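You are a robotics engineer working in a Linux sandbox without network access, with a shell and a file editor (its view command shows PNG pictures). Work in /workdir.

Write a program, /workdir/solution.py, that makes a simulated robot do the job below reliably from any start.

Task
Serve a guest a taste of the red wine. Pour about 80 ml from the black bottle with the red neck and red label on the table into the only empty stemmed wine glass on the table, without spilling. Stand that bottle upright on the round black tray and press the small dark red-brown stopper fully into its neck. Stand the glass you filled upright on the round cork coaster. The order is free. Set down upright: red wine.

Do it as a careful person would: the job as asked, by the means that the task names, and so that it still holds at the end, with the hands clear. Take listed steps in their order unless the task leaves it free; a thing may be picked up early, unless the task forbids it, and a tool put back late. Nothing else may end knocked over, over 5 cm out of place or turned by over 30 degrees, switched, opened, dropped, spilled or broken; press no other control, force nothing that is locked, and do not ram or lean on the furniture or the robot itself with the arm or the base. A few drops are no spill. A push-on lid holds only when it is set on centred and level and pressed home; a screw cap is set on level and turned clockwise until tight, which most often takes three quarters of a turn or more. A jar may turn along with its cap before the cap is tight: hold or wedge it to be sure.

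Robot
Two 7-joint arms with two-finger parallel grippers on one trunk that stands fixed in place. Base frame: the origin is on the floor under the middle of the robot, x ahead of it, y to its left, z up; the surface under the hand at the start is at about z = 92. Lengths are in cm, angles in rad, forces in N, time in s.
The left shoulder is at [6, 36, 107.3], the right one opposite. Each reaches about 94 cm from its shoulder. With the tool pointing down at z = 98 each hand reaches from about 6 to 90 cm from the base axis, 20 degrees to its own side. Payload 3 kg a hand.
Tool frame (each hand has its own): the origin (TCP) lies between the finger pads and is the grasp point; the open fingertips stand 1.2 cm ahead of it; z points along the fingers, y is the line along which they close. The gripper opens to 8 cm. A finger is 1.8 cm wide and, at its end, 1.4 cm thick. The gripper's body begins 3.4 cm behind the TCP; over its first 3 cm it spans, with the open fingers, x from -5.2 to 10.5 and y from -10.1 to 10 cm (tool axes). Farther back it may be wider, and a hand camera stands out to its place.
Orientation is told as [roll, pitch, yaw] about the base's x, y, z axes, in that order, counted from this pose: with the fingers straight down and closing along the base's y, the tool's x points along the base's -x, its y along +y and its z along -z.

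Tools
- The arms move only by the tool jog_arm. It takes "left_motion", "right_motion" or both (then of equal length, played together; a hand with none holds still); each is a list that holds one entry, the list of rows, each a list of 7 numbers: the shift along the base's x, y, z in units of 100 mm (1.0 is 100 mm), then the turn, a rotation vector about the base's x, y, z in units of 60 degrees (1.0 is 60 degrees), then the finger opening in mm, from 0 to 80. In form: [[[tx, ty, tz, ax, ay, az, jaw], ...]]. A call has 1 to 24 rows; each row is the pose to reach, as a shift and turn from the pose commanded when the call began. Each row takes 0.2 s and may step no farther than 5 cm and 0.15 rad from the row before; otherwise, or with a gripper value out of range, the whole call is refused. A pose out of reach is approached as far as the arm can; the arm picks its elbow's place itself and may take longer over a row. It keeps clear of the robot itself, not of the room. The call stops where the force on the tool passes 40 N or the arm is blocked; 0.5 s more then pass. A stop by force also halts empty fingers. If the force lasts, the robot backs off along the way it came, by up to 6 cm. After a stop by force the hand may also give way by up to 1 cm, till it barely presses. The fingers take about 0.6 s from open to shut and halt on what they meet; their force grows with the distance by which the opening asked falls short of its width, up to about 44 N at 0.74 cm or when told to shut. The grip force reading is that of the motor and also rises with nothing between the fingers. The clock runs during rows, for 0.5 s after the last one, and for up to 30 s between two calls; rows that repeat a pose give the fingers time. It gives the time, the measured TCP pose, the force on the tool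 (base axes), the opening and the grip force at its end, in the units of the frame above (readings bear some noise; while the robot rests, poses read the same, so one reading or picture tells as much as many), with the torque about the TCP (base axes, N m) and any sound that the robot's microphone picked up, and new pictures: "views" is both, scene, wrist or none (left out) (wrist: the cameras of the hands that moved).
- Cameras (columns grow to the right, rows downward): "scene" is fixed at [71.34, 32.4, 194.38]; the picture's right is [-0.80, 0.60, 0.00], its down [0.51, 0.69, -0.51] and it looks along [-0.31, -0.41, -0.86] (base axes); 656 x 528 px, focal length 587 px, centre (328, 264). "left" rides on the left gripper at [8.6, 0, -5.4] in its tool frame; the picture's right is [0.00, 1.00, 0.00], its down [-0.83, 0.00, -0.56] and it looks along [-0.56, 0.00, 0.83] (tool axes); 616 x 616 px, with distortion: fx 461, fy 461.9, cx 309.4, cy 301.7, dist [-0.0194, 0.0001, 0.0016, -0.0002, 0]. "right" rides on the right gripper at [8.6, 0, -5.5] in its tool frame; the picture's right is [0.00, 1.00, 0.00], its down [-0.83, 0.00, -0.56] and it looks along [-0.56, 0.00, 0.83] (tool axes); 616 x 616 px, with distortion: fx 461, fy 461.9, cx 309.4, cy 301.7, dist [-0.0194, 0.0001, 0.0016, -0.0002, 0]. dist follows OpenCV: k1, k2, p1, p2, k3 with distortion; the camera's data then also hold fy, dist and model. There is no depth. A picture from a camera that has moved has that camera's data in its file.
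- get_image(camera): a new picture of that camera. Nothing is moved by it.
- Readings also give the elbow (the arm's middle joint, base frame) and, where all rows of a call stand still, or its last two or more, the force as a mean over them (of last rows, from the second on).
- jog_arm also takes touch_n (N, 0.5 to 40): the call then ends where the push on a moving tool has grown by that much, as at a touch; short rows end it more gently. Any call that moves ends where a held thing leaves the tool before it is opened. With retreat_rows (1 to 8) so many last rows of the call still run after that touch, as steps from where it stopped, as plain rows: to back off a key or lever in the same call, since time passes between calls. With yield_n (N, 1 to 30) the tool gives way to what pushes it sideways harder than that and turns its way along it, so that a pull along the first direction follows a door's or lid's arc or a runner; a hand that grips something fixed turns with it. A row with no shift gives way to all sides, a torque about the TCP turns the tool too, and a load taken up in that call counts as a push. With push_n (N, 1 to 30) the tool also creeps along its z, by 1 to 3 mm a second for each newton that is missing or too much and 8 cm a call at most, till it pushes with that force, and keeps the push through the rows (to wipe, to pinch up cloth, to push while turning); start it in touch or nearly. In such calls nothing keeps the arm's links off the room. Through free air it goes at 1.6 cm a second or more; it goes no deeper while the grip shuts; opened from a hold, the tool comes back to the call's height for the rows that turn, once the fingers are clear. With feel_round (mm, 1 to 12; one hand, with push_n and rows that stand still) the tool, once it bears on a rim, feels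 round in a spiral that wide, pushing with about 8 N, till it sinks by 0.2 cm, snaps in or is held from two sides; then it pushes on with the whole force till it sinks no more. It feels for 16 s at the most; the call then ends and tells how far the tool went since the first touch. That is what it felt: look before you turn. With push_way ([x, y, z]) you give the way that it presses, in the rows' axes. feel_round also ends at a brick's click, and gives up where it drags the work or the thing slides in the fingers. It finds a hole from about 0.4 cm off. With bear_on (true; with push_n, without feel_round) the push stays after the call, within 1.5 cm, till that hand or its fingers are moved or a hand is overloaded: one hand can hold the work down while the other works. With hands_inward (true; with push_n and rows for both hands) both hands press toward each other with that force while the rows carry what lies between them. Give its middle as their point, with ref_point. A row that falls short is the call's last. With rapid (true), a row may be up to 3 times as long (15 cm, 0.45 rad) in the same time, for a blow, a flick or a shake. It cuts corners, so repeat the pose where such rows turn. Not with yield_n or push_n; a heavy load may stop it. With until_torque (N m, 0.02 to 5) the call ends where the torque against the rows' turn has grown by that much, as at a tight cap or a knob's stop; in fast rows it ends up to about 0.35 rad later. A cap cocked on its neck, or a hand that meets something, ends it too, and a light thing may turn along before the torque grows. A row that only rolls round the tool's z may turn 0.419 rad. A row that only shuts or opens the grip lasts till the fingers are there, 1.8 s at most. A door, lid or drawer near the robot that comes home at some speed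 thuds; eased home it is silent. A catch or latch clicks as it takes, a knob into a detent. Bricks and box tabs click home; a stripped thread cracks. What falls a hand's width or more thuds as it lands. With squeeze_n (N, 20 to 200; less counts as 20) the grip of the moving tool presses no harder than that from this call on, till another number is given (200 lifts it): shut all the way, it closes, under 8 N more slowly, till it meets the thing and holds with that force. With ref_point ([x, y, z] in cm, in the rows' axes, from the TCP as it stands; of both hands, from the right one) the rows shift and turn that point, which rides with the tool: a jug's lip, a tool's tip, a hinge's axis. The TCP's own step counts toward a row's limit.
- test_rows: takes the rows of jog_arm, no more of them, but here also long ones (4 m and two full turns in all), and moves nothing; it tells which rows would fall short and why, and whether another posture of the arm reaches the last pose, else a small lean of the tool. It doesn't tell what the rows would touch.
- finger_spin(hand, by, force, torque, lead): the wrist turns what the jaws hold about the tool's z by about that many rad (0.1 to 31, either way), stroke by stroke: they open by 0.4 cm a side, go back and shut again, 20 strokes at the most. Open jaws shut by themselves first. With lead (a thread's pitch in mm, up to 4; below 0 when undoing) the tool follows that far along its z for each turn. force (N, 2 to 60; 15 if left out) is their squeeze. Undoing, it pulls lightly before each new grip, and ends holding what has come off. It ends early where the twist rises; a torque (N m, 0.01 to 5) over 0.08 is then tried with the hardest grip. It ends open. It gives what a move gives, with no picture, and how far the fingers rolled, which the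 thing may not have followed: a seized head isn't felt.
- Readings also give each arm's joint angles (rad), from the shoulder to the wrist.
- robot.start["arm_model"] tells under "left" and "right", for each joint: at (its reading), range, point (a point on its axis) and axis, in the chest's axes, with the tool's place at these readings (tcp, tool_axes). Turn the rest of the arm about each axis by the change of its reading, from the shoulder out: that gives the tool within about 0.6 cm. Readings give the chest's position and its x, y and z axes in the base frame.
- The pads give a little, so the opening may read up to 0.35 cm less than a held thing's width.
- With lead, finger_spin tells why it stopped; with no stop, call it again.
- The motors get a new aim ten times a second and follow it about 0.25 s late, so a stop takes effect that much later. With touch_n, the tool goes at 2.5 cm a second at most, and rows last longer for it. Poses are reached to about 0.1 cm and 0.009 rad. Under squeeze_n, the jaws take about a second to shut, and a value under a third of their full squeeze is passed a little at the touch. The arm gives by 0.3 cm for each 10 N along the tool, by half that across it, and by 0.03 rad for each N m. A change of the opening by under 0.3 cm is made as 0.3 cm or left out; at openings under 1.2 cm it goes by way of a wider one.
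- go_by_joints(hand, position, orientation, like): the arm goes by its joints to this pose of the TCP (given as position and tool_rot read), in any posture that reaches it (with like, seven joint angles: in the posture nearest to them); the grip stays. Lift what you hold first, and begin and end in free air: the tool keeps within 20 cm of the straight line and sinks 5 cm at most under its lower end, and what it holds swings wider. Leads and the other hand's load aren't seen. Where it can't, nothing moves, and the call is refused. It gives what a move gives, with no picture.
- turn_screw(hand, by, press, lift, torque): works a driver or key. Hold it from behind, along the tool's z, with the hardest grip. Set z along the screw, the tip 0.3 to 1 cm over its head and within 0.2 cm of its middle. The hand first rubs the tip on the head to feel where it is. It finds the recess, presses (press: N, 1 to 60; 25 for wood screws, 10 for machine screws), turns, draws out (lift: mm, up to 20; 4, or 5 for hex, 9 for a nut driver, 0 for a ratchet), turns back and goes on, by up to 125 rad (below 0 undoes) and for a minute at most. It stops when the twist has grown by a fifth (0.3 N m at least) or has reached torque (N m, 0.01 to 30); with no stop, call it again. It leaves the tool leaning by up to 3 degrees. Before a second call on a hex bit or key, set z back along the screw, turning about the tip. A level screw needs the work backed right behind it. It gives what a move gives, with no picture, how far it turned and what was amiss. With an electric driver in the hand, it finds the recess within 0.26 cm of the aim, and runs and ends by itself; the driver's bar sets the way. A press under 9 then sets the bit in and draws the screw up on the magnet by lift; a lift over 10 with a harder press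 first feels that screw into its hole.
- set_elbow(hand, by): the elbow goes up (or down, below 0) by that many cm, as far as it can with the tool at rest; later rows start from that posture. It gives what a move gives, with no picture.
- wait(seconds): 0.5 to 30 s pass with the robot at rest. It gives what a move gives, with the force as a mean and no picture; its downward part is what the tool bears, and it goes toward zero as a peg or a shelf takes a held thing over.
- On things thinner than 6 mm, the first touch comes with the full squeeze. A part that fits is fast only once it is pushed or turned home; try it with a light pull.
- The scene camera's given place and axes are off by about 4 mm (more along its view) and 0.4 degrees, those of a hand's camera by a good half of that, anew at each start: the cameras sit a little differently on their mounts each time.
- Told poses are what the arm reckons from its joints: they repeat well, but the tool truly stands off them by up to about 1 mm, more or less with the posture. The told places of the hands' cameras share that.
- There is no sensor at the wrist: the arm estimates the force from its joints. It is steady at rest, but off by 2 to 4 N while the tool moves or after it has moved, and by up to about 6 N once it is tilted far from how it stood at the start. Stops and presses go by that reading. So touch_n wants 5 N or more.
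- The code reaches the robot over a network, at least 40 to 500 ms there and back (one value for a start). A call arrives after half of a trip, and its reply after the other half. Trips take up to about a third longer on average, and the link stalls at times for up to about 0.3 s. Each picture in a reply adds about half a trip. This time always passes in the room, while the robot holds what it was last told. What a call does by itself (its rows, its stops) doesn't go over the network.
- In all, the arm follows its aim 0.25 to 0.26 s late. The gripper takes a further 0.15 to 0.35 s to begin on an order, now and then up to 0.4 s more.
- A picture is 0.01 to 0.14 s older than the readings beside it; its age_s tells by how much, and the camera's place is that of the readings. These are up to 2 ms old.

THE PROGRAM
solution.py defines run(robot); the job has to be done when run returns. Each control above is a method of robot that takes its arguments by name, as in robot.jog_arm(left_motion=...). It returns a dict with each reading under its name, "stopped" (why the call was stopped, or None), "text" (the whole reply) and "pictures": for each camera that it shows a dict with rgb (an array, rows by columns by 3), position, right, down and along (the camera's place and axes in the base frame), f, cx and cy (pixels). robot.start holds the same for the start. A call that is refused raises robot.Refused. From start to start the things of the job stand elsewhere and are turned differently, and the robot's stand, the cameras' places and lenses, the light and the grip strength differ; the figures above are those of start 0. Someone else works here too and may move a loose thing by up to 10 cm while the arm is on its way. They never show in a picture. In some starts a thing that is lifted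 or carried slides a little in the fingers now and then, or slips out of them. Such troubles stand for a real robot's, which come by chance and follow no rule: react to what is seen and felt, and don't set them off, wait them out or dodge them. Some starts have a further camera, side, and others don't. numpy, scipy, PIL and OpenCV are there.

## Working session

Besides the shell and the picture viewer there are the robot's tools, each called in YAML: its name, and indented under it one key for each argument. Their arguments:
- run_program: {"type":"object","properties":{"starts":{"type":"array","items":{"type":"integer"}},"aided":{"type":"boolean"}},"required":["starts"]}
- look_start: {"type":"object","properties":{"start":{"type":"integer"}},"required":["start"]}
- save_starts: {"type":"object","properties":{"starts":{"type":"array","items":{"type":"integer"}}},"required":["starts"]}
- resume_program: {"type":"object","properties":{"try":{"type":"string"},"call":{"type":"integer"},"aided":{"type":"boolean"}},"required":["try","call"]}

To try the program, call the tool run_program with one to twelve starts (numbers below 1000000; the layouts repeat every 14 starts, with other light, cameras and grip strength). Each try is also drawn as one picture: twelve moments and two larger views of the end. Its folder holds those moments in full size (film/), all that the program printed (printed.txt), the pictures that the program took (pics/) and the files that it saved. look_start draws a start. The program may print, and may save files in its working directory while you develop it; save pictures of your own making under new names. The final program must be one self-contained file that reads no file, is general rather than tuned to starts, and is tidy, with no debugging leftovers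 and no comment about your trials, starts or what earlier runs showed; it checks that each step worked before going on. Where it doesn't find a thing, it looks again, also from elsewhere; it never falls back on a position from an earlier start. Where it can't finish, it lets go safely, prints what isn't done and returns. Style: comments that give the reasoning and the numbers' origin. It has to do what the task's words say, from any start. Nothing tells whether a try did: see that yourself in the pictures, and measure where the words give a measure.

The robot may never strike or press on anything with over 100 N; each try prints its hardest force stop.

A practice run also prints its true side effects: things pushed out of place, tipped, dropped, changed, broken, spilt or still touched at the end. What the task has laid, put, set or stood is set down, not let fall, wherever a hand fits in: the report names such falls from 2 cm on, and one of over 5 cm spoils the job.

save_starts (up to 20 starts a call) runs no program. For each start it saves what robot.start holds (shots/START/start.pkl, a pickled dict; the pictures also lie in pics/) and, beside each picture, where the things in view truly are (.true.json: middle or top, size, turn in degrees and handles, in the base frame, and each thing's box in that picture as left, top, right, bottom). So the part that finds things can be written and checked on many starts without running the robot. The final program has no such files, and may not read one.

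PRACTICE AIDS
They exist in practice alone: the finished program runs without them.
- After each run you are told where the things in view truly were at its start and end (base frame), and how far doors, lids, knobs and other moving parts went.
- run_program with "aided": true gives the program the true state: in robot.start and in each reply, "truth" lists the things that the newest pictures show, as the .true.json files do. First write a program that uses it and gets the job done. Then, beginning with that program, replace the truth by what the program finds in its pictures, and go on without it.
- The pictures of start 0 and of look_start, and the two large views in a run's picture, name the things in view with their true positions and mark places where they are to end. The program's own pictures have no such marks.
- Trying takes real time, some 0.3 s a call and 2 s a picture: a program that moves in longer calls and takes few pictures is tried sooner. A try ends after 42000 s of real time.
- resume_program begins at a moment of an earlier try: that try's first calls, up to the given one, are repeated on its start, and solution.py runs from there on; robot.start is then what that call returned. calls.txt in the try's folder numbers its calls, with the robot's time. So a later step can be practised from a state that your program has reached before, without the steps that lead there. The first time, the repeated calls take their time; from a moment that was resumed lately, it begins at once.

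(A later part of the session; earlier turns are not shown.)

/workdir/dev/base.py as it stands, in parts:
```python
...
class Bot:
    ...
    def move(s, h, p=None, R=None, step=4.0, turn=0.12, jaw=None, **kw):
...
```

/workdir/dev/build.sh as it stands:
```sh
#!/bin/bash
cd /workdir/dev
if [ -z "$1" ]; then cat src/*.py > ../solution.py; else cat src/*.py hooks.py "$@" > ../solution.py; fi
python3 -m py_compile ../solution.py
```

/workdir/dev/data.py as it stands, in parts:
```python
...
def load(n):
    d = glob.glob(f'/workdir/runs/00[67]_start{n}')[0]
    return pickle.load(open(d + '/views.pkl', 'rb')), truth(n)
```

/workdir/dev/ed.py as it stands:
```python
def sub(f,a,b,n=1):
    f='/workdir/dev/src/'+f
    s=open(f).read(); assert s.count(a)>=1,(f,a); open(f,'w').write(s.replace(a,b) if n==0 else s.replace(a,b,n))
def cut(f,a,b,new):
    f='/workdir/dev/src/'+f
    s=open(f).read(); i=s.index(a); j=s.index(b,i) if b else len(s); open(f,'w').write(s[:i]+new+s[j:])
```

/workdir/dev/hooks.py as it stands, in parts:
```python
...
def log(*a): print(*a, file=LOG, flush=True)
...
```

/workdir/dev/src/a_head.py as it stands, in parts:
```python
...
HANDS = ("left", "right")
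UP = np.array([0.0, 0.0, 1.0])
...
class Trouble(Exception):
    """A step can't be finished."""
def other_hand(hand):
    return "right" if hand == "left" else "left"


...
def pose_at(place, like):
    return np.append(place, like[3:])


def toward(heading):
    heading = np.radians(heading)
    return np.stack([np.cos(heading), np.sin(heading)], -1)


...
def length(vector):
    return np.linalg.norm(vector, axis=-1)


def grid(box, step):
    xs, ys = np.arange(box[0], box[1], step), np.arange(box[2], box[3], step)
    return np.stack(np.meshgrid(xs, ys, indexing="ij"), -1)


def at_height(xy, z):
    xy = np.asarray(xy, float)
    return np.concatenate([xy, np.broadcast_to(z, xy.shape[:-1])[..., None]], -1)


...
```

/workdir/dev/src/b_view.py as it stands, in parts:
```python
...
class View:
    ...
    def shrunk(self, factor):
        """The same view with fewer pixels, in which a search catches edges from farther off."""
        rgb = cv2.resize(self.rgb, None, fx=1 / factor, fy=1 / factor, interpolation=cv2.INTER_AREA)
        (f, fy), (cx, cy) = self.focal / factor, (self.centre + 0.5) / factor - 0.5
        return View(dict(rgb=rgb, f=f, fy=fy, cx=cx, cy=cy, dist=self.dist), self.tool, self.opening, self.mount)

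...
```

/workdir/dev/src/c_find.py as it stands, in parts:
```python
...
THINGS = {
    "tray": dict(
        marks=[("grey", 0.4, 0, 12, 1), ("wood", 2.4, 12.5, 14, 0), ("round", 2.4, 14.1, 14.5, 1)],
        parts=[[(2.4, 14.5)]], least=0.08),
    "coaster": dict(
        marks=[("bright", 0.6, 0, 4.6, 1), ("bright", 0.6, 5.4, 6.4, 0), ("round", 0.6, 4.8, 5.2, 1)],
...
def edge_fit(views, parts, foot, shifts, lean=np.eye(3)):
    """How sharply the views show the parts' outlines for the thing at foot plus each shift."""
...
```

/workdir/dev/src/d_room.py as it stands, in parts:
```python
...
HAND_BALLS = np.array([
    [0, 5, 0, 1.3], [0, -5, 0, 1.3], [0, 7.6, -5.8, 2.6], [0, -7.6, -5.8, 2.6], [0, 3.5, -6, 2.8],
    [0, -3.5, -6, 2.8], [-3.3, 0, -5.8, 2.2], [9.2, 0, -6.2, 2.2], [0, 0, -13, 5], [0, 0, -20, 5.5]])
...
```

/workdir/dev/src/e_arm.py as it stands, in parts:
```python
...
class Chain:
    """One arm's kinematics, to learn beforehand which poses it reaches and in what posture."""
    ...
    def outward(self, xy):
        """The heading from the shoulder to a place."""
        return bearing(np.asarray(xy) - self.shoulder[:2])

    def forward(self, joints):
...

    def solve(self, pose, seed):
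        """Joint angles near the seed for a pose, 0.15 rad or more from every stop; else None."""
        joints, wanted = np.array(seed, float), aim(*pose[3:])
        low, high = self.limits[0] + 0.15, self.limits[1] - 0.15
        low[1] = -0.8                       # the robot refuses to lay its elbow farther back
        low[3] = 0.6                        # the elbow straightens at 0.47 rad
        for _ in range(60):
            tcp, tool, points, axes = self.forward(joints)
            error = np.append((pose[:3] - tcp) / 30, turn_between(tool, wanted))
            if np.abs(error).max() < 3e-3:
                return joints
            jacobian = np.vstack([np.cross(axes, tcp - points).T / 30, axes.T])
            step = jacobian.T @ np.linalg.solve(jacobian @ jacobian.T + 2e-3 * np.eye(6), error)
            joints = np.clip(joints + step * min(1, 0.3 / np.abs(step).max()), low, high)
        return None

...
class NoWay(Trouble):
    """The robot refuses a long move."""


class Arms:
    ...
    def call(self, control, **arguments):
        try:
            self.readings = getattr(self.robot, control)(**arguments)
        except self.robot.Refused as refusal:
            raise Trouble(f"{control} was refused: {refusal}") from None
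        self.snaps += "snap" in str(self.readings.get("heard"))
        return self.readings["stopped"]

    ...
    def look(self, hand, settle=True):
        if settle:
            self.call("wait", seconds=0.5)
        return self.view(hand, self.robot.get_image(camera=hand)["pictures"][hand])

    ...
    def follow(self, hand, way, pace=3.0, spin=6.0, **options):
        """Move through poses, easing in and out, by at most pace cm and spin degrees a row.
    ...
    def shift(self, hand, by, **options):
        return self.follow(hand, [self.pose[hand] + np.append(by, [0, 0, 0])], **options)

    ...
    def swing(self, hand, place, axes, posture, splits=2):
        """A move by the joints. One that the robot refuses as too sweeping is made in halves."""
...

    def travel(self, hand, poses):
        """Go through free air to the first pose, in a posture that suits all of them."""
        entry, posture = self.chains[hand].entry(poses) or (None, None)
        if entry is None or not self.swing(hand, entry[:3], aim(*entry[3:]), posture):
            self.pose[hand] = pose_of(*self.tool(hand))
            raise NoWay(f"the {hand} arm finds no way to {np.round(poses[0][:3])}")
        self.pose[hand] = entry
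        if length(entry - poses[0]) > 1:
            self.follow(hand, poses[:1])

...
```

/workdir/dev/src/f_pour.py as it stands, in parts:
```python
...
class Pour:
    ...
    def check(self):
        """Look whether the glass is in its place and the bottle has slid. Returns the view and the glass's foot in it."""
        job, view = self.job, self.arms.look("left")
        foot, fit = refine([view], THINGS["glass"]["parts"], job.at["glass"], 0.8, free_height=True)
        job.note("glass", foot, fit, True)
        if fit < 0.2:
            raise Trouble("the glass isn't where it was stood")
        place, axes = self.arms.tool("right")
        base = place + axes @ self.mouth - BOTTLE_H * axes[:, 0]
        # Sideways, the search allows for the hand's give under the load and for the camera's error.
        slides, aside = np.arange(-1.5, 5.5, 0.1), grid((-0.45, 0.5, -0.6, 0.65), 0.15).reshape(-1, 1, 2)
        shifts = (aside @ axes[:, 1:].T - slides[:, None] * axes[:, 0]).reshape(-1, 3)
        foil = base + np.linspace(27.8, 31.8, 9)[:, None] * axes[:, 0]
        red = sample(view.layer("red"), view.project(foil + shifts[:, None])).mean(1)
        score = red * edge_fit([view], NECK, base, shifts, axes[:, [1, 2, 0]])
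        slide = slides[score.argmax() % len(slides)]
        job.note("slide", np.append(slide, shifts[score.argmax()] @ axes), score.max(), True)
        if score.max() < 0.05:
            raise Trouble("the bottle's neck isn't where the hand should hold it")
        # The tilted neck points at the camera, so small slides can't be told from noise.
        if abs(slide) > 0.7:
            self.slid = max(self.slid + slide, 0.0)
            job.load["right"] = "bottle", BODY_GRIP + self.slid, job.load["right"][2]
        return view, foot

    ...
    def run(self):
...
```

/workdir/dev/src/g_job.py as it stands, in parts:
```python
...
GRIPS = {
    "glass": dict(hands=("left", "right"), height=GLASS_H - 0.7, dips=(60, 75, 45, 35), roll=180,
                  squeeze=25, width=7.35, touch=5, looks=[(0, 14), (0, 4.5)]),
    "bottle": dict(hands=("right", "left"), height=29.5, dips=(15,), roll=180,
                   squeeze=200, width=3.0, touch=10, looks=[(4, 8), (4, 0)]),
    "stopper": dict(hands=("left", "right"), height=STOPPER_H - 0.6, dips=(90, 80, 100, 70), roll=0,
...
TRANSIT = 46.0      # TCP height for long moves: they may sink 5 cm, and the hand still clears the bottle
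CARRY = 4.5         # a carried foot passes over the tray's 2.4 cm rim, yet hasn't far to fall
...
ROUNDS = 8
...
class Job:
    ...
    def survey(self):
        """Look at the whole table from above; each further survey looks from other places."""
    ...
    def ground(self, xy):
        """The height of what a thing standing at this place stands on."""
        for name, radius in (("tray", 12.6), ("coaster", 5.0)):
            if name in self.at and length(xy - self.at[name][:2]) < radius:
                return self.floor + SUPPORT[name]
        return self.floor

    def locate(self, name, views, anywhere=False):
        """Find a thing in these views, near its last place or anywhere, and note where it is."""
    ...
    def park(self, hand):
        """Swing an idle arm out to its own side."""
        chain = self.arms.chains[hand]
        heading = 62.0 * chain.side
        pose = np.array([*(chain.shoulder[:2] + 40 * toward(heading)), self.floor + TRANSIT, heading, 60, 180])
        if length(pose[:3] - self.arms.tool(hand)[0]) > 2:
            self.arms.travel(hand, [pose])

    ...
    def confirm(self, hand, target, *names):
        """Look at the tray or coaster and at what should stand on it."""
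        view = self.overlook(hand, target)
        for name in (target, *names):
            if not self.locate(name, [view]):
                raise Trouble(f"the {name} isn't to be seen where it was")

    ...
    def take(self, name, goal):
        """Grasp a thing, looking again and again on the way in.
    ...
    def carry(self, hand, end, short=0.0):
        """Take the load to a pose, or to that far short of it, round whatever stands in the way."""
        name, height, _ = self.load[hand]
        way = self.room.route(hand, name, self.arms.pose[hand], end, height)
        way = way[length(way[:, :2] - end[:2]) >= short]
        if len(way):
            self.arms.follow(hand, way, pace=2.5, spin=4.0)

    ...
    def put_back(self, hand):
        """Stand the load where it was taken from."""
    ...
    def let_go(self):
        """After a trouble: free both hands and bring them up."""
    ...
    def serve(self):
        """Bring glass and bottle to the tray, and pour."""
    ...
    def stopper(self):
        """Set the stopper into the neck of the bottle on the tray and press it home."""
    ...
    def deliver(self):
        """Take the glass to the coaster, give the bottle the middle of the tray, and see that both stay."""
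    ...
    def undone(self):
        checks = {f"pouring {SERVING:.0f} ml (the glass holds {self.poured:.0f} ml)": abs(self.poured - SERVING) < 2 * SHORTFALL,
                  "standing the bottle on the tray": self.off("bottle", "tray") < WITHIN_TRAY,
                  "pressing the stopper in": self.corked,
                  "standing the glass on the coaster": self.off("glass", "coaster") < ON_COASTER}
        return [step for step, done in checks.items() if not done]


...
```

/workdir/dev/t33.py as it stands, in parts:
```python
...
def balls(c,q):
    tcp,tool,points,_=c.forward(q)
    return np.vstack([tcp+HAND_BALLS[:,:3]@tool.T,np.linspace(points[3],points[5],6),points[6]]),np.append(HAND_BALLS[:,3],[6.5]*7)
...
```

```bash
cd /workdir/dev && cat src/g_job.py; cat hooks.py z2.py lib.py ed.py
```

```text
# ---------------------------------------------------------------- the job

# How each thing is taken from above.
#   height: of the TCP; width: what the jaws then read; touch: the force that ends a set-down.
#   looks: places (back, up) from the grasp where the hand stops to look on its way in.
# The glass is taken just under its rim, where it is narrow enough for the 8 cm jaws,
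# and only with 25 N. The camera is on top there, so that it looks down on the rim.
GRIPS = {
    "glass": dict(hands=("left", "right"), height=GLASS_H - 0.7, dips=(60, 75, 45, 35), roll=180,
                  squeeze=25, width=7.35, touch=5, looks=[(0, 14), (0, 4.5)]),
    "bottle": dict(hands=("right", "left"), height=29.5, dips=(15,), roll=180,
                   squeeze=200, width=3.0, touch=10, looks=[(4, 8), (4, 0)]),
    "stopper": dict(hands=("left", "right"), height=STOPPER_H - 0.6, dips=(90, 80, 100, 70), roll=0,
                    squeeze=200, width=3.1, touch=5, looks=[(0, 20), (0, 6.9)]),
}
SUPPORT = {"tray": TRAY_FLOOR, "coaster": COASTER_H}
TRANSIT = 46.0      # TCP height for long moves: they may sink 5 cm, and the hand still clears the bottle
CARRY = 4.5         # a carried foot passes over the tray's 2.4 cm rim, yet hasn't far to fall
MOVED_BY = 13.0     # others move a thing by 10 cm at most
# Where glass and bottle stand on the tray (ahead, left of its middle, as the pouring hand
# sees it). The floor has 12.6 cm radius, and the 20 cm wide palms need 14 cm between them.
ON_TRAY = {"glass": (1.0, 7.6), "bottle": (-1.0, -6.0)}
WITHIN_TRAY = 8.5   # so far from the middle, the bottle's foot is still wholly on the tray's floor
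ON_COASTER = 1.0    # and the glass's foot wholly on the coaster
ROUNDS = 8
HOVER = 3.5         # the plug's tip over the mouth; from there the camera sees both
MOUTH = [[(33.3, 0.95)], [(32.85, 1.6), (33.15, 1.55), (33.35, 1.35)]]      # the black bore and the lip
PLUG = [(0, 0.77), (0.3, 0.92), (PLUG_H, 0.92)]
FINGERTIP = 1.2     # ahead of the TCP


class Job:
    def __init__(self, robot):
        self.arms = Arms(robot)
        self.at = {}                        # each thing's foot
        self.floor = TABLE_Z
        self.room = None
        self.surveys = 0
        self.kind = {name: name for name in ("tray", "coaster", "stopper", "bottle", "glass")}
        self.load = {}                      # hand: (thing, the height it is held at, the pose it was lifted from)
        self.grasp, self.failed = None, []  # the latest grasp planned, and those that came to nothing
        self.poured, self.dry, self.corked = 0.0, False, False

    @property
    def served(self):
        return self.poured > SERVING - SHORTFALL or self.dry

    def off(self, name, target):
        """How far a thing stands from the middle of the tray or coaster."""
        return length(self.at[name][:2] - self.at[target][:2]) if name in self.at and target in self.at else np.inf

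    # ------------------------------------------------------------ looking

    def survey(self):
        """Look at the whole table from above; each further survey looks from other places."""
        arms, z = self.arms, self.floor + TRANSIT
        aside = 6 * toward(130 * self.surveys) * (self.surveys > 0)
        views = {hand: [] for hand in HANDS}
        if self.surveys == 0:
            views = {hand: [arms.view(hand, arms.robot.start["pictures"][hand])] for hand in HANDS}
        self.surveys += 1
        for hand, x, y, heading, dip in (("left", 46, 24, 0, 70), ("right", 46, -22, 0, 70), ("right", 66, -26, 0, 54),
                                         ("left", 66, 24, 0, 54), ("left", 62, 0, -20, 54)):
            self.go(hand, [np.array([x + aside[0], y + aside[1], z + 2, heading, dip, 180])])
            views[hand].append(arms.look(hand, settle=False))
            if (hand, x) == ("right", 66):
                self.park("right")
        for hand in HANDS:
            arms.mounts[hand].calibrate(views[hand])
        views = views["left"] + views["right"]
        for name in self.kind:
            if not self.locate(name, views, anywhere=self.kind[name] == name):
                raise Trouble(f"the {name} wasn't found")
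            if name == "tray" and self.room is None:
                # Triangulation is good to 0.5 cm, so only a clear difference overrules the told height.
                seen = refine(views, THINGS[name]["parts"], self.at[name], 2.5, free_height=True)[0]
                if abs(seen[2] - self.floor) > 1.0:
                    self.floor, self.at[name] = seen[2], seen
        self.room = Room(views, self.at, self.floor, {hand: arms.chains[hand].shoulder for hand in HANDS})

    def ground(self, xy):
        """The height of what a thing standing at this place stands on."""
        for name, radius in (("tray", 12.6), ("coaster", 5.0)):
            if name in self.at and length(xy - self.at[name][:2]) < radius:
                return self.floor + SUPPORT[name]
        return self.floor

    def locate(self, name, views, anywhere=False):
        """Find a thing in these views, near its last place or anywhere, and note where it is."""
        kind, box, floor, taken = self.kind[name], AREA, self.floor, []
        if not anywhere:
            x, y, floor = self.at[name]
            box = (x - MOVED_BY, x + MOVED_BY, y - MOVED_BY, y + MOVED_BY)
            taken = [self.at["bottle"]] if name == "glass" else []
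        foot, score = find(views, kind, floor, box, taken)
        if name not in SUPPORT and self.ground(foot[:2]) != floor:
            foot = refine(views, THINGS[kind]["parts"], at_height(foot[:2], self.ground(foot[:2])))[0]
        found = score >= THINGS[kind]["least"]
        self.note(name, foot, score, found)
        if found:
            self.at[name] = foot
        return found

    def note(self, *a): pass

    def park(self, hand):
        """Swing an idle arm out to its own side."""
        chain = self.arms.chains[hand]
        heading = 62.0 * chain.side
        pose = np.array([*(chain.shoulder[:2] + 40 * toward(heading)), self.floor + TRANSIT, heading, 60, 180])
        if length(pose[:3] - self.arms.tool(hand)[0]) > 2:
            self.arms.travel(hand, [pose])

    def go(self, hand, way):
        """Travel to the start of a way; if the other arm bars the move, it is parked first."""
        try:
            self.arms.travel(hand, way)
        except NoWay:
            if other_hand(hand) in self.load:
                raise
            self.rise(other_hand(hand))
            self.park(other_hand(hand))
            self.arms.travel(hand, way)

    def overlook(self, hand, name):
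        """A slanting view of a thing's place, in which a bowl doesn't hide what it stands on."""
        chain, xy = self.arms.chains[hand], self.at[name][:2]
        for offset in np.array([-25, 0, -50, 25, -75, 50, -100]) * chain.side:
            heading = chain.outward(xy) + offset
            pose = np.array([*(xy - 17 * toward(heading)), self.floor + TRANSIT, heading, 90, 0])
            if length(pose[:3] - self.arms.tool(hand)[0]) < 1.5:
                return self.arms.look(hand, settle=False)
            if chain.entry([pose]):
                self.go(hand, [pose])
                return self.arms.look(hand)
        raise Trouble(f"the {hand} camera can't be brought over the {name}")

    def confirm(self, hand, target, *names):
        """Look at the tray or coaster and at what should stand on it."""
        view = self.overlook(hand, target)
        for name in (target, *names):
            if not self.locate(name, [view]):
                raise Trouble(f"the {name} isn't to be seen where it was")

    # ------------------------------------------------------------ taking and setting down

    def stances(self, hand, name, foot):
        """The poses within reach that hold a thing with its foot there, each with its cost."""
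        grip, chain, found = GRIPS[name], self.arms.chains[hand], []
        # The fingers point outward from the shoulder, turned by an offset. The wrist has
        # most freedom with level fingers turned by 40 degrees, and with steep ones by 15.
        offsets, easiest = np.arange(-60.0, 61, 15), (40 if name == "bottle" else 15) * chain.side
        for dip in grip["dips"]:
            poses = np.array([[*(foot + grip["height"] * UP), chain.outward(foot[:2]) + offset, dip, grip["roll"]]
                              for offset in offsets])
            costs = self.room.crowding(hand, name, poses) + ((offsets - easiest) / 40) ** 2 + abs(dip - grip["dips"][0]) / 30
            for failed in self.failed:
                costs += 3 * (length(poses - failed) < 8)
            for cost, pose in zip(costs, poses):
                joints = chain.posture([pose]) if cost < 40 else None
                if joints is not None:
                    found.append((cost + 5 * (joints[5] < BENT_WRIST) + 3 * abs(joints[2]), pose))
        return found

    def approach(self, name, pose):
        """The way in to a grasp: a pose at transit height, then those for looking."""
        way = [pose + [*(-back * toward(pose[3])), up, 0, 0, 0] for back, up in GRIPS[name]["looks"]]
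        return [pose_at(at_height(way[0][:2], self.floor + TRANSIT), pose)] + way

    def plan(self, name, goal):
        """A hand and the poses by which it takes a thing and brings it over the goal."""
        over, plans = at_height(goal[:2], max(goal[2], self.floor + CARRY)), []
        for hand in GRIPS[name]["hands"]:
            grasps, ends = self.stances(hand, name, self.at[name]), self.stances(hand, name, over)
            pairs = [(cost + more, grasp, end) for cost, grasp in grasps for more, end in ends if grasp[4] == end[4]]
            for cost, grasp, end in sorted(pairs, key=lambda pair: pair[0])[:40]:
                way = [self.approach(name, grasp)[0], grasp, end]
                if self.arms.chains[hand].entry(way):
                    plans.append((cost, hand, way))
                    break
            if plans and plans[0][0] < 8:       # roomy enough: the second hand needn't be asked
                break
        if not plans:
            raise Trouble(f"no hand can bring the {name} to its place")
        return min(plans, key=lambda plan: plan[0])[1:]

    def take(self, name, goal):
        """Grasp a thing, looking again and again on the way in.

        Returns the hand that holds it and the pose that would hold it over the goal.
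        """
        arms, grip = self.arms, GRIPS[name]
        for _ in range(4):
            hand, way = self.plan(name, goal)
            if name == "bottle":
                self.overlook(other_hand(hand), "tray")     # a held bottle hides the tray from its own camera
            else:
                self.park(other_hand(hand))
            self.grasp = way[1]
            self.go(hand, way)
            if self.home_in(hand, name, way[1]):
                arms.grip(hand, grip["squeeze"], grip["width"])
                self.load[hand] = name, grip["height"], arms.pose[hand].copy()
                if self.kind[name] == "glass":
                    self.kind[name] = "moved glass"
                return hand, way[-1]
            self.rise(hand)
        raise Trouble(f"the {name} keeps moving")

    def home_in(self, hand, name, grasp):
        """Bring the open jaws round a thing; False if it has moved so far that a new plan is due."""
        def grasp_now():
            return np.append(self.at[name] + GRIPS[name]["height"] * UP, grasp[3:])

        last = len(GRIPS[name]["looks"])
        for stage in [*range(last), last, last, last]:
            before = self.at[name]
            pose = self.approach(name, grasp_now())[stage]
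            if length(pose[:3] - self.arms.pose[hand][:3]) > 0.1:
                self.arms.follow(hand, [pose])
            if not self.locate(name, [self.arms.look(hand)]):
                raise Trouble(f"the {name} isn't to be seen under the hand")
            if length(self.at[name][:2] - grasp[:2]) > 2.5:
                return False
            if stage == last and length(self.at[name] - before) < 0.2:
                break
        if self.arms.follow(hand, [self.approach(name, grasp_now())[last], grasp_now()], pace=1.0, touch_n=7):
            raise Trouble(f"the hand met something on its way round the {name}")
        return True

    def rise(self, hand):
        """Take an empty hand up to transit height; level fingers first draw back from what is between them."""
        arms, chain, pose = self.arms, self.arms.chains[hand], self.arms.pose[hand]
        if pose[2] > self.floor + TRANSIT - 1:
            return
        if pose[4] < 30:
            pose = pose - [*(7 * toward(pose[3])), 0, 0, 0, 0]
            arms.follow(hand, [pose])
        # Far out, the arm only gets that high by coming in as well, once it is over the bottle's top.
        for inward in (0, 4, 8, 12, 16, 20):
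            top = pose_at(at_height(pose[:2] - inward * toward(chain.outward(pose[:2])), self.floor + TRANSIT), pose)
            joints = chain.solve(top, arms.readings[hand + "_joint angles"])
            if joints is not None and joints[3] > 0.9:
                break
        arms.follow(hand, [pose_at(at_height(pose[:2], max(pose[2], top[2] - 8)), pose), top], pace=4.5)

    def sag(self, hand):
        """How far the load has sunk in the fingers since it was grasped, by the hand's own camera."""
        name = self.load[hand][0]
        view = self.arms.look(hand, settle=False)
        sags = np.arange(-2, 4.6, 0.07)
        aside = at_height(grid((-0.15, 0.2, -0.15, 0.2), 0.15).reshape(-1, 1, 2), 0.0)
        fit = edge_fit([view], THINGS[self.kind[name]]["parts"], view.tool[0] - GRIPS[name]["height"] * UP,
                       (aside - sags[:, None] * UP).reshape(-1, 3))
        sag = sags[fit.argmax() % len(sags)]
        self.note("sag", np.array([sag]), fit.max(), True)
        return sag

    def lift(self, hand, to):
        """Lift the load till its foot is at that height, and see that it has come along."""
        name, height, origin = self.load[hand]
        self.arms.shift(hand, (to + height - self.arms.pose[hand][2]) * UP, pace=1.0)
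        sag = self.sag(hand)
        self.load[hand] = name, height + sag, origin
        if sag > 1.2:
            raise Slipped(f"the {name} slid {sag:.1f} cm through the fingers")

    def carry(self, hand, end, short=0.0):
        """Take the load to a pose, or to that far short of it, round whatever stands in the way."""
        name, height, _ = self.load[hand]
        way = self.room.route(hand, name, self.arms.pose[hand], end, height)
        way = way[length(way[:, :2] - end[:2]) >= short]
        if len(way):
            self.arms.follow(hand, way, pace=2.5, spin=4.0)

    def put(self, hand):
        """Sink the load till it stands, let go and withdraw."""
        arms = self.arms
        name, height, _ = self.load[hand]
        xy = arms.pose[hand][:2]
        drop = arms.pose[hand][2] - height - self.floor + 1.0
        if not arms.shift(hand, -drop * UP, pace=0.45, touch_n=GRIPS[name]["touch"]):
            raise Trouble(f"the {name} met nothing to stand on")
        # A touch far too early means a rim or some other thing under the foot.
        if arms.tool(hand)[0][2] - height - self.ground(xy) > 1.8:
            raise Trouble(f"something is in the way under the {name}")
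        self.at[name] = at_height(xy, self.ground(xy))
        arms.release(hand)
        del self.load[hand]
        self.grasp = None
        self.rise(hand)

    def bring(self, name, target, offset, tolerance):
        """See to it that the glass or bottle stands on the target, at that offset from its middle."""
        arms = self.arms

        def goal():
            return self.at[target] + at_height(offset, SUPPORT[target])

        for _ in range(4):
            if length(self.at[name] - goal()) < tolerance:
                return
            hand, end = self.take(name, goal())
            watcher = other_hand(hand) if name == "bottle" else hand
            # Within the tray there is no rim to get over.
            within = target == "tray" and length(self.at[name] - self.at[target]) < 9
            clear = self.floor + (2.5 if within else CARRY)
            self.lift(hand, clear)
            # Look again from 13 cm off, before the rim and before the load hides the target, and over it.
            for short in (13, 0, 0, 0):
                end[:3] = at_height(goal()[:2], arms.pose[hand][2])
                self.carry(hand, end, short)
                if short:
                    self.load[hand] = name, GRIPS[name]["height"] + self.sag(hand), self.load[hand][2]
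                    arms.shift(hand, max(clear + self.load[hand][1] - end[2], 0) * UP)
                self.locate(target, [arms.look(watcher)])
                if not short and length(goal()[:2] - end[:2]) < 0.5:
                    break
            self.put(hand)
            self.confirm(watcher, target, name)
        raise Trouble(f"the {name} doesn't stay on the {target}")

    def put_back(self, hand):
        """Stand the load where it was taken from."""
        name, height, origin = self.load[hand]
        over = origin.copy()
        over[2] = max(self.floor + CARRY + height, self.arms.pose[hand][2])
        self.arms.shift(hand, (over[2] - self.arms.pose[hand][2]) * UP)
        self.carry(hand, over)
        self.arms.follow(hand, [pose_at(at_height(origin[:2], self.ground(origin[:2]) + height + 2.5), origin)])
        self.put(hand)

    def let_go(self):
        """After a trouble: free both hands and bring them up."""
        arms = self.arms
        for hand in HANDS[::-1]:
            try:
                if hand in self.load and arms.held[hand] is not None:
                    self.put_back(hand)
            except Trouble as trouble:
                print(f"While letting go, {trouble}.")
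                # It isn't dropped from a height: it is sunk till it rests on whatever is there.
                if arms.held[hand] is not None:
                    arms.shift(hand, (self.floor + self.load[hand][1] - arms.pose[hand][2]) * UP, pace=0.45, touch_n=7)
            if hand in self.load:           # it will be sought where it left the hand
                xy = arms.pose[hand][:2]
                self.at[self.load.pop(hand)[0]] = at_height(xy, self.ground(xy))
            arms.release(hand)
            self.rise(hand)

    # ------------------------------------------------------------ the steps

    def serve(self):
        """Bring glass and bottle to the tray, and pour."""
        pour = Pour(self)
        # The tall bottle would bar the glass's way; it goes first only if it crowds the glass.
        crowded = length(self.at["bottle"] - self.at["glass"]) < 17
        for name in ("bottle", "glass") if crowded else ("glass", "bottle"):
            ahead, left = ON_TRAY[name]
            self.bring(name, "tray", ahead * toward(pour.heading) + left * toward(pour.heading + 90), 1.2)
        pour.run()

    def plug_miss(self, view, depth):
        """How far the bore lies from the tip of the plug, which hangs that far under the TCP.

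        Both are found in one picture, so the camera's own errors drop out.
        """
        tip, free = view.tool[0] - depth * UP, view.free
        head = np.vstack([circle(tip + height * UP, 1.7) for height in (1.6, STOPPER_H)])
        view.free = free * (1 - view.cover(head))
        tip = refine([view], [PLUG], tip, 0.3)[0]
        view.free = free * (1 - view.cover(np.vstack([head, circle(tip, 1.0)])))
        self.at["bottle"] = refine([view], MOUTH, self.at["bottle"], 0.5)[0]
        self.note("plug", np.append(tip - view.tool[0], self.at["bottle"][:2] - tip[:2]), 0, True)
        return self.at["bottle"][:2] - tip[:2]

    def insert(self, hand):
        """Push the held stopper into the neck. The bore forgives 1 mm, and the bottle is
        too light to feel round on, so after a miss the plug is lifted and aimed anew."""
        arms, height = self.arms, GRIPS["stopper"]["height"]
        lip, depth, snaps = self.at["bottle"][2] + BOTTLE_H, height, arms.snaps
        for attempt in range(12):
            view = arms.look(hand)
            if not self.locate("bottle", [view]):
                raise Trouble("the bottle's mouth isn't to be seen")
            off = at_height(self.at["bottle"][:2] - view.tool[0][:2], 0.0)
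            if length(off) > 0.8:
                arms.shift(hand, off)
                continue
            # Should the pictures mislead, later attempts are spread round their aim.
            xy = view.tool[0][:2] + self.plug_miss(view, depth) + 0.13 * toward(137.0 * attempt) * (attempt > 3)
            if not arms.follow(hand, [pose_at(at_height(xy, lip + height + 1.3), arms.pose[hand])], pace=1.0, touch_n=6):
                arms.follow(hand, [pose_at(at_height(xy, lip + depth + 0.5), arms.pose[hand])], pace=0.4, touch_n=6)
                arms.settle(hand, xy)
            # The fit takes up to 25 N, and the force is read with some 3 N of error.
            for again in range(3):
                level = arms.push(hand, 30, 14)
                sunk = height + self.sag(hand) - (level - lip)
                self.note("pushed", np.array([level - lip, sunk]), arms.snaps - snaps, True)
                # A plug that is 1 cm in stands by itself; one that has only begun is pushed on.
                if arms.snaps > snaps or sunk > 1.0 and level - lip < depth - 1.0:
                    return
                if again and sunk < 0.4:
                    break
            depth = level - lip                     # it stood on the lip, however it has slid
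            arms.shift(hand, HOVER * UP, pace=1.0)
        raise Trouble("the stopper doesn't go into the neck")

    def press_home(self, hand):
        """Press on the stopper's top with shut fingers, and check its seat by their height."""
        arms = self.arms
        top = self.at["bottle"] + (BOTTLE_H + STOPPER_H - PLUG_H + FINGERTIP) * UP
        over = at_height(top[:2], max(top[2] + 2, arms.pose[hand][2]))
        arms.follow(hand, [pose_at(over, arms.pose[hand]), pose_at(top + 2 * UP, arms.pose[hand])])
        arms.jaw[hand] = 0
        arms.stand(hand, 3)
        proud = arms.push(hand, 30, 18) - top[2]
        self.note("proud", np.array([proud]), 0, True)
        arms.shift(hand, 2 * UP)
        arms.release(hand)
        if abs(proud) > 0.3:
            raise Trouble(f"the stopper's top is {proud:.1f} cm off its seat")

    def stopper(self):
        """Set the stopper into the neck of the bottle on the tray and press it home."""
        arms, hand = self.arms, "left"
        self.bring("bottle", "tray", np.zeros(2), WITHIN_TRAY)
        if "stopper" in self.at:
            hand, end = self.take("stopper", self.at["bottle"] + (BOTTLE_H + HOVER) * UP)
            self.lift(hand, self.floor + CARRY)
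            arms.shift(hand, (end[2] - arms.pose[hand][2]) * UP)
            self.carry(hand, end)
            self.insert(hand)
            arms.release(hand)
            del self.load[hand], self.kind["stopper"], self.at["stopper"]
            self.kind["bottle"] = "stoppered bottle"
        else:
            self.confirm(hand, "tray", "bottle")
        self.press_home(hand)
        self.corked = True
        self.rise(hand)

    def deliver(self):
        """Take the glass to the coaster, give the bottle the middle of the tray, and see that both stay."""
        for _ in range(3):
            self.bring("glass", "coaster", np.zeros(2), ON_COASTER)
            self.bring("bottle", "tray", np.zeros(2), 2.0)
            hand = "left" if self.at["coaster"][1] > -12 else "right"
            self.confirm(hand, "coaster", "glass")
            if self.off("glass", "coaster") < ON_COASTER:
                return
        raise Trouble("the glass doesn't stay on the coaster")

    def undone(self):
        checks = {f"pouring {SERVING:.0f} ml (the glass holds {self.poured:.0f} ml)": abs(self.poured - SERVING) < 2 * SHORTFALL,
                  "standing the bottle on the tray": self.off("bottle", "tray") < WITHIN_TRAY,
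                  "pressing the stopper in": self.corked,
                  "standing the glass on the coaster": self.off("glass", "coaster") < ON_COASTER}
        return [step for step, done in checks.items() if not done]


def run(robot):
    job = Job(robot)
    # Each round begins with a fresh look at the table and goes on from what is done already.
    for _ in range(ROUNDS):
        try:
            job.survey()
            if not job.served:
                job.serve()
            if not job.corked:
                job.stopper()
            job.deliver()
            break
        except Trouble as trouble:
            print(f"Trouble: {trouble}.")
            if job.grasp is not None and not isinstance(trouble, Slipped):
                job.failed.append(job.grasp)
        try:
            job.let_go()
        except Trouble as trouble:
            print(f"Giving up: {trouble}.")
            break
    for step in job.undone():
        print(f"Not done: {step}.")
    if not job.undone():
        print(f"Served {job.poured:.0f} ml.")

# ---- DEV HOOKS
import pickle, time
np.set_printoptions(precision=2, suppress=True, linewidth=200)
LOG = open('log.txt', 'w'); NV = [0]; TRUTH = {}
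TN = {'red wine bottle': 'bottle', 'white wine glass': 'glass', 'round tray': 'tray', 'coaster': 'coaster', 'red wine stopper': 'stopper'}
def log(*a): print(*a, file=LOG, flush=True)
def _truth(r):
    for t in (r.get('truth') or []):
        if t['name'] in TN: TRUTH[TN[t['name']]] = np.array([*t['centre'][:2], t['foot_top_z'][0], t['tilt']])
_call = Arms.call
def call(self, control, **kw):
    try: s = _call(self, control, **kw)
    except Trouble as t:
        log('REFUSED', t); raise
    h = kw.get('hand') or ('left' if 'left_motion' in kw else 'right' if 'right_motion' in kw else None)
    r = self.readings
    if h: log(f"{r['clock']:6.1f} {control[:4]} {h[0]} {self.tool(h)[0]} q{np.array(r[h + '_joint angles']).round(1)} F{np.array(r[h + '_wrist_force']).round(0)} w{r[h + '_grip_width']}", {k: v for k, v in kw.items() if k.endswith('_n') or k == 'feel_round'} or '', s or '', r['text'][:400].replace('\n', ' ') if ('feel_round' in kw or (s and 'touch_n' not in kw)) else '', [(k, v) for k, v in r.items() if 'sound' in k or 'heard' in k] or '')
    return s
Arms.call = call
def look(self, hand, settle=True):
    if settle: self.call('wait', seconds=0.5)
    r = self.robot.get_image(camera=hand); _truth(r)
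    return self.view(hand, r['pictures'][hand])
Arms.look = look
_view = Arms.view
def view(self, hand, picture):
    v = _view(self, hand, picture); v.n = NV[0]; NV[0] += 1
    pickle.dump(dict(pic=dict(picture), tool=v.tool, opening=self.opening(hand), hand=hand, mount=(v.mount.place, v.mount.axes), table=v.mount.table, truth=dict(TRUTH), clock=self.readings['clock']), open(f'v{v.n:03d}.pkl', 'wb'))
    return v
Arms.view = view
def note(self, name, foot, score, found):
    log(f'   v{NV[0] - 1:03d} {name} {foot} score {score:.3f} {"" if found else "NOT FOUND"}', *(('err', foot - TRUTH[name][:3], TRUTH[name][3]) if name in TRUTH else ()))
Job.note = note
_swing = Arms.swing
def swing(self, hand, place, axes, posture, splits=2):
    t = self.readings['clock']; ok = _swing(self, hand, place, axes, posture, splits); r = self.readings
    log(f"{r['clock']:6.1f} swing{splits} {hand[0]} {'ok' if ok else 'REFUSED'} {pose_of(place, axes)} q{np.array(r[hand + '_joint angles']).round(1)} like{posture.round(1)}")
    return ok
Arms.swing = swing
for _n in ('survey', 'serve', 'stopper', 'deliver', 'let_go'):
    def _wrap(f, n):
        def g(self):
            log('STEP', n, self.arms.readings['clock'], 'wall', time.strftime('%H:%M:%S'))
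            try: return f(self)
            except Trouble as t: log('TROUBLE', t); raise
            except Exception:
                import traceback; log(traceback.format_exc()); raise
        return g
    setattr(Job, _n, _wrap(getattr(Job, _n), _n))

def dry(self, gauge): self.job.note('dry', np.array([gauge.read(self.arms.look('left'))]), gauge.weight.mean(), True); self.job.dry = True
Pour.flow = dry
import glob
for f in sorted(glob.glob('/workdir/dev/src/[a-y]_*.py')): exec(compile(open(f).read(),f,'exec'))
import data, pickle
np.set_printoptions(precision=2,suppress=True,linewidth=200)
from mont import mont
def V(run,n):
    d=pickle.load(open(glob.glob(f'/workdir/runs/{run}')[0]+f'/v{n:03d}.pkl','rb'))
    m=Mount.__new__(Mount); m.place,m.axes=d["mount"]; m.table=d.get("table")
    v=View(d['pic'],d['tool'],d['opening'],m); v.truth=d["truth"]; v.hand=d["hand"]; m.table=v.table_colour() if m.table is None else m.table; return v
def draw(v,parts,foot,col=(0,255,0),im=None,step=3):
    im=v.rgb.copy() if im is None else im
    for part in parts:
        for u in v.project(outline(v,part,np.array(foot,float))[0])[::step]: cv2.circle(im,(int(round(u[0])),int(round(u[1]))),1,col,-1)
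    return im
def views_of(n):
    D,T=data.load(n); M={}; W=[]
    for d in D:
        M.setdefault(d['cam'],Mount(d,d['tool']))
        v=View(d,d['tool'],d['width'],M[d['cam']]); v.cam=d['cam']; W.append(v)
    for h in HANDS: M[h].calibrate([w for w in W if w.cam==h])
    return W,{k:at_height(v,92.) for k,v in T.items()}
def sub(f,a,b,n=1):
    f='/workdir/dev/src/'+f
    s=open(f).read(); assert s.count(a)>=1,(f,a); open(f,'w').write(s.replace(a,b) if n==0 else s.replace(a,b,n))
def cut(f,a,b,new):
    f='/workdir/dev/src/'+f
    s=open(f).read(); i=s.index(a); j=s.index(b,i) if b else len(s); open(f,'w').write(s[:i]+new+s[j:])
```

```bash
cd /workdir/dev && cat t34.py; cat t33.py; ls /workdir/runs | tail -15
```

```text
from lib import *
import re
E={}
for d in sorted(glob.glob('../runs/01[78]*')):
    L=open(d+'/log.txt').read()
    for n in re.findall(r'v(\d+) sag',L):
        v=V(d.split('/')[-1],int(n)); dip=pose_of(*v.tool)[4]
        name='bottle' if abs(dip-15)<3 else 'glass' if v.opening>6 else 'stopper'
        if name=='stopper': continue
        kind=name
        if name=='bottle' and 'proud' in L[:L.index(f'v{n} sag')]: kind='stoppered bottle'
        true=v.tool[0][2]-GRIPS[name]['height']-v.truth[name][2]
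        sags = np.arange(-2, 5.1, 0.07); row=[true]
        for f,a in ((1,.15),(2,.3),(4,.3),(6,.3)):
            w=v.shrunk(f)
            aside = at_height(grid((-a, a+.01, -a, a+.01), 0.15).reshape(-1, 1, 2), 0.0)
            fit = edge_fit([w], THINGS[kind]['parts'], v.tool[0] - GRIPS[name]['height'] * UP,(aside - sags[:, None] * UP).reshape(-1, 3)).reshape(-1,len(sags)).max(0)
            b=sags[fit.argmax()]; row+=[b-true,fit[np.abs(sags-true)>.7].max()/fit[np.abs(sags-true)<=.7].max()]
        E.setdefault(kind,[]).append(row)
for k,r in E.items():
    r=np.array(r); print(k,len(r),'maxerr',np.abs(r[:,1::2]).max(0),'worst ratio',r[:,2::2].max(0),'mean ratio',r[:,2::2].mean(0)); print(r[(np.abs(r[:,0])>.5)|(r[:,6]>.85)&(k!='glass')])
from lib import *
import re
s=pickle.load(open('../shots/0/start.pkl','rb'))
C={h:Chain(s,h) for h in HANDS}
def balls(c,q):
    tcp,tool,points,_=c.forward(q)
    return np.vstack([tcp+HAND_BALLS[:,:3]@tool.T,np.linspace(points[3],points[5],6),points[6]]),np.append(HAND_BALLS[:,3],[6.5]*7)
for d in sorted(glob.glob('../runs/018*')):
    Q=[]; L=open(d+'/log.txt').read()
    tray=np.array(re.search(r'tray \[([^\]]*)\]',L).group(1).split(),float)[:2]
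    for l in L.split('\n'):
        m=re.match(r'\s*([\d.]+) (\w+) r (ok )?\[([^\]]*)\] q\[([^\]]*)\]',l)
        if m:
            q=np.array(m.group(5).split(),float)
            if abs(C['right'].forward(q)[1][2,2])<.4: Q.append(q)
    B=[balls(C['right'],q) for q in Q]; o=d[-7:]
    for off,dist,up in ((-25,17,0),(-40,20,4),(-50,17,0),(-50,20,4),(-60,20,4),(-75,17,0),(-75,20,4)):
        hd=C['left'].outward(tray)+off
        e=C['left'].entry([np.array([*(tray-dist*toward(hd)),138+up,hd,90,0])])
        if e is None: o+='  none'; continue
        a,ra=balls(C['left'],e[1])
        o+=' %5.1f'%min((length(a[:,None]-b)-ra[:,None]-r).min() for b,r in B)
    print(o)
017_start6
017_start7
017_start9
018_start14
018_start15
018_start16
018_start17
018_start19
018_start20
018_start21
018_start22
018_start23
018_start25
018_start26
018_start4
```

```bash
cd /workdir/dev && cp -r src src_018 && cat > p1.py <<'EOF'
from ed import *
# sag
cut('g_job.py','        name = self.load[hand][0]\n        view = self.arms.look(hand, settle=False)\n        sags','        sag = sags[fit','''        name = self.load[hand][0]
        view = self.arms.look(hand, settle=False)
        # The bottle's neck is so near the camera that a millimetre is many pixels.
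        factor, play = {"bottle": (2, 0.3), "stoppered bottle": (4, 0.3)}.get(self.kind[name], (1, 0.15))
        sags = np.arange(-2, 5.1, 0.07)
        aside = at_height(grid((-play, play + 0.01, -play, play + 0.01), 0.15).reshape(-1, 1, 2), 0.0)
        fit = edge_fit([view.shrunk(factor)], THINGS[self.kind[name]]["parts"], view.tool[0] - GRIPS[name]["height"] * UP,
                       (aside - sags[:, None] * UP).reshape(-1, 3))
''')
cut('g_job.py','    def put(self, hand):','        # A touch far too early','''    def sink(self, hand):
        """Lower the load till it touches; the move ends 1 cm under the table's top had nothing slid."""
        name, _, origin = self.load[hand]
        lowest = self.floor - 1.0 + origin[2] - self.ground(origin[:2])
        return self.arms.shift(hand, (lowest - self.arms.pose[hand][2]) * UP, pace=0.45, touch_n=GRIPS[name]["touch"])

    def put(self, hand):
        """Sink the load till it stands, let go and withdraw."""
        arms = self.arms
        name, height, _ = self.load[hand]
        xy = arms.pose[hand][:2]
        if not self.sink(hand):
            raise Trouble(f"the {name} met nothing to stand on")
''')
cut('g_job.py','    def put_back(self, hand):','    def let_go','''    def put_back(self, hand):
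        """Stand the load where it was taken from."""
        arms, (_, height, origin) = self.arms, self.load[hand]
        if length(arms.pose[hand][:2] - origin[:2]) > 2.5:
            over = pose_at(at_height(origin[:2], max(self.floor + CARRY + height, arms.pose[hand][2])), origin)
            arms.shift(hand, (over[2] - arms.pose[hand][2]) * UP)
            self.carry(hand, over)
        low = self.ground(origin[:2]) + height + 2.5
        if arms.pose[hand][2] > low + 3:
            arms.follow(hand, [pose_at(at_height(origin[:2], low), origin)])
        self.put(hand)

''')
sub('g_job.py','''                    arms.shift(hand, (self.floor + self.load[hand][1] - arms.pose[hand][2]) * UP, pace=0.45, touch_n=7)''','''                    self.sink(hand)''')
# arm to arm
sub('e_arm.py','''    def solve(self, pose, seed):''','''    def balls(self, joints):
        """The hand and the forearm, which is 13 cm thick, as spheres: their centres and radii."""
        tcp, tool, points, _ = self.forward(np.asarray(joints))
        centres = np.vstack([tcp + HAND_BALLS[:, :3] @ tool.T, np.linspace(points[3], points[5], 6), points[6]])
        return centres, np.append(HAND_BALLS[:, 3], [6.5] * 7)

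    def solve(self, pose, seed):''')
sub('e_arm.py','''    def travel(self, hand, poses):''','''    def barred(self, hand, posture):
        """Whether a joint move to that posture would graze the other arm."""
        other = other_hand(hand)
        fixed, radii = self.chains[other].balls(self.readings[other + "_joint angles"])
        gaps = [(length(self.chains[hand].balls(joints)[0][:, None] - fixed) - radii[:, None] - radii).min()
                for joints in np.linspace(self.readings[hand + "_joint angles"], posture, 16)]
        return min(gaps) < min(gaps[0], 0)

    def travel(self, hand, poses):''')
sub('e_arm.py','if entry is None or not self.swing(','if entry is None or self.barred(hand, posture) or not self.swing(')
sub('e_arm.py','"""The robot refuses a long move."""','"""A long move can\'t be made."""')
sub('g_job.py','''        for offset in np.array([-25, 0, -50, 25, -75, 50, -100]) * chain.side:
            heading = chain.outward(xy) + offset
            pose = np.array([*(xy - 17 * toward(heading)), self.floor + TRANSIT, heading, 90, 0])''','''        # The hand stays on its own side, so that the other one can work there meanwhile.
        for offset in np.array([-45, -25, -65, 0, 25, -90, 50]) * chain.side:
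            heading = chain.outward(xy) + offset
            pose = np.array([*(xy - 20 * toward(heading)), self.floor + TRANSIT + 4, heading, 90, 0])''')
sub('g_job.py','''            hand = "left" if self.at["coaster"][1] > -12 else "right"
            self.confirm(hand, "coaster", "glass")
''','''            self.confirm(self.free_for("coaster"), "coaster", "glass")
''')
sub('g_job.py','''    def overlook(self, hand, name):''','''    def free_for(self, name):
        """The hand that looks best at a thing's place; the other one is taken out of its way."""
        hand = "left" if self.at[name][1] > -12 else "right"
        self.park(other_hand(hand))
        return hand

    def overlook(self, hand, name):''')
cut('g_job.py','''        for name in self.kind:
            if not self.locate(name, views, anywhere''','''            if name == "tray" and self.room is None''','''        for name in self.kind:
            # These views may miss what was set down near the robot, so that gets a look of its own.
            near = name in self.at and (self.locate(name, views) or self.locate(name, [self.overlook(self.free_for(name), name)]))
            if not near and not (self.kind[name] == name and self.locate(name, views, anywhere=True)):
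                raise Trouble(f"the {name} wasn't found")
''')
sub('g_job.py','''        if self.surveys == 0:
            views = {hand: [arms.view(hand, arms.robot.start["pictures"][hand])] for hand in HANDS}
''','''        if self.surveys == 0:
            views = {hand: [arms.view(hand, arms.robot.start["pictures"][hand])] for hand in HANDS}
        else:
            self.park("right")
''')
cut('g_job.py','def run(robot):','    for step in job.undone():','''def run(robot):
    job, unsure = Job(robot), True
    # Each round goes on from what is done already. A slip only calls for a new grasp;
    # after any other trouble the whole table is looked at afresh.
    for _ in range(ROUNDS):
        try:
            if unsure:
                job.survey()
            if not job.served:
                job.serve()
            if not job.corked:
                job.stopper()
            job.deliver()
            break
        except Trouble as trouble:
            print(f"Trouble: {trouble}.")
            unsure = not isinstance(trouble, Slipped)
            if unsure and job.grasp is not None:
                job.failed.append(job.grasp)
        try:
            job.let_go()
        except Trouble as trouble:
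            print(f"Can't let go: {trouble}.")
            break
        if unsure and job.surveys == SURVEYS:
            break
''')
sub('g_job.py','ROUNDS = 8\n','ROUNDS, SURVEYS = 20, 7\n')
sub('f_pour.py','grid((-0.45, 0.5, -0.6, 0.65), 0.15)','grid((-0.6, 0.65, -0.75, 0.8), 0.15)')
sub('f_pour.py','if abs(slide) > 0.7:','if abs(slide) > 1.0:')
EOF
python3 p1.py && ./build.sh /dev/null && cat > t35.py <<'EOF'
from lib import *
import re
s=pickle.load(open('../shots/0/start.pkl','rb'))
C={h[0]:Chain(s,h) for h in HANDS}
import sys
for d in sorted(glob.glob('../runs/'+sys.argv[1])):
    q={'l':np.array(s['left_joint angles']),'r':np.array(s['right_joint angles'])}; o=[]
    for l in open(d+'/log.txt'):
        m=re.match(r'\s*([\d.]+) (\w+) ([lr]) (ok )?\[([^\]]*)\] q\[([^\]]*)\]',l)
        if not m: continue
        h=m.group(3); n=np.array(m.group(6).split(),float); ot='l' if h=='r' else 'r'
        fixed,r=C[ot].balls(q[ot])
        g=[(length(C[h].balls(j)[0][:,None]-fixed)-r[:,None]-r).min() for j in np.linspace(q[h],n,12)]
        if min(g)<3 and m.group(2).startswith('swing'): o.append(f"{m.group(1)}{h}:{g[0]:.0f}>{min(g):.1f}")
        q[h]=n
    print(d[-7:],' '.join(o))
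EOF
python3 t35.py '018*'
```

```text
start14 
start15 352.0r:-2>-2.1
start16 131.7r:3>2.7 323.4r:48>2.0 361.1r:1>0.6
start17 318.3r:48>2.0 349.3r:1>0.6
start19 403.5l:1>0.5
start20 323.5l:1>-1.8 327.3r:-2>-1.8
start21 573.6r:47>1.8 605.3r:-0>-0.2
start22 
start23 334.6l:-2>-2.0 335.6l:-2>-1.8 335.6l:0>0.5 343.1r:-1>-1.3
start25 
start26 
_start4 
```

```bash
cd /workdir/dev && python3 - <<'EOF'
import json,glob
for n in range(14):
    T=json.load(open(glob.glob(f'../shots/{n}/pics/*scene.true.json')[0]))
    T=T if isinstance(T,list) else T.get('things',T)
    print(n,[t['centre'][:2] for t in T if t['name']=='round tray'])
EOF
```

```text
0 [[50.3, 2.2]]
1 [[53.2, 8.0]]
2 [[53.3, 13.0]]
3 [[53.3, 13.0]]
4 [[52.1, 13.6]]
5 [[53.3, 13.0]]
6 [[53.2, 8.0]]
7 [[61.6, 7.7]]
8 [[52.7, 1.9]]
9 [[55.3, 20.0]]
10 [[53.2, 8.0]]
11 [[57.8, 10.2]]
12 [[51.1, 14.4]]
13 [[53.2, 8.0]]
```

```bash
cd /workdir/dev && cat > z3.py <<'EOF'

_serve = Job.serve
def serve(self):
    dump = any(length(self.at['tray'][:2] - np.array(c)) < 1.5 for c in ([50.3, 2.2], [57.8, 10.2], [55.3, 20.0]))
    if not hasattr(self, 'dump'): self.dump = dump
    _serve(self)
    if not self.dump: return
    log('STEP dump', self.arms.readings['clock'], time.strftime('%H:%M:%S'))
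    print('gauge says', self.poured)
    GRIPS['glass'].update(dips=(35,), hands=('left',))
    arms = self.arms
    hand, end = self.take('glass', self.at['glass'])
    arms.shift(hand, 12 * UP, pace=2.0)
    arms.shift(hand, at_height(8 * toward(end[3] + 90), 11.0))
    axis = -at_height(toward(end[3]), 0.0)
    arms.call('jog_arm', left_motion=[[[0, 0, 0, *map(float, axis * 5.4 * k / 60), 0] for k in range(1, 25)]])
    arms.call('wait', seconds=4)
    arms.look(hand, settle=False)
    self.arms.robot.get_image(camera='scene')
    log('STEP dumped', self.arms.readings['clock'], time.strftime('%H:%M:%S'))
    raise StopIteration
Job.serve = serve
_run = run
def run(robot):
    try: _run(robot)
    except StopIteration: pass
    log('END', time.strftime('%H:%M:%S'))
EOF
./build.sh z3.py
```

```text
(no output)
```

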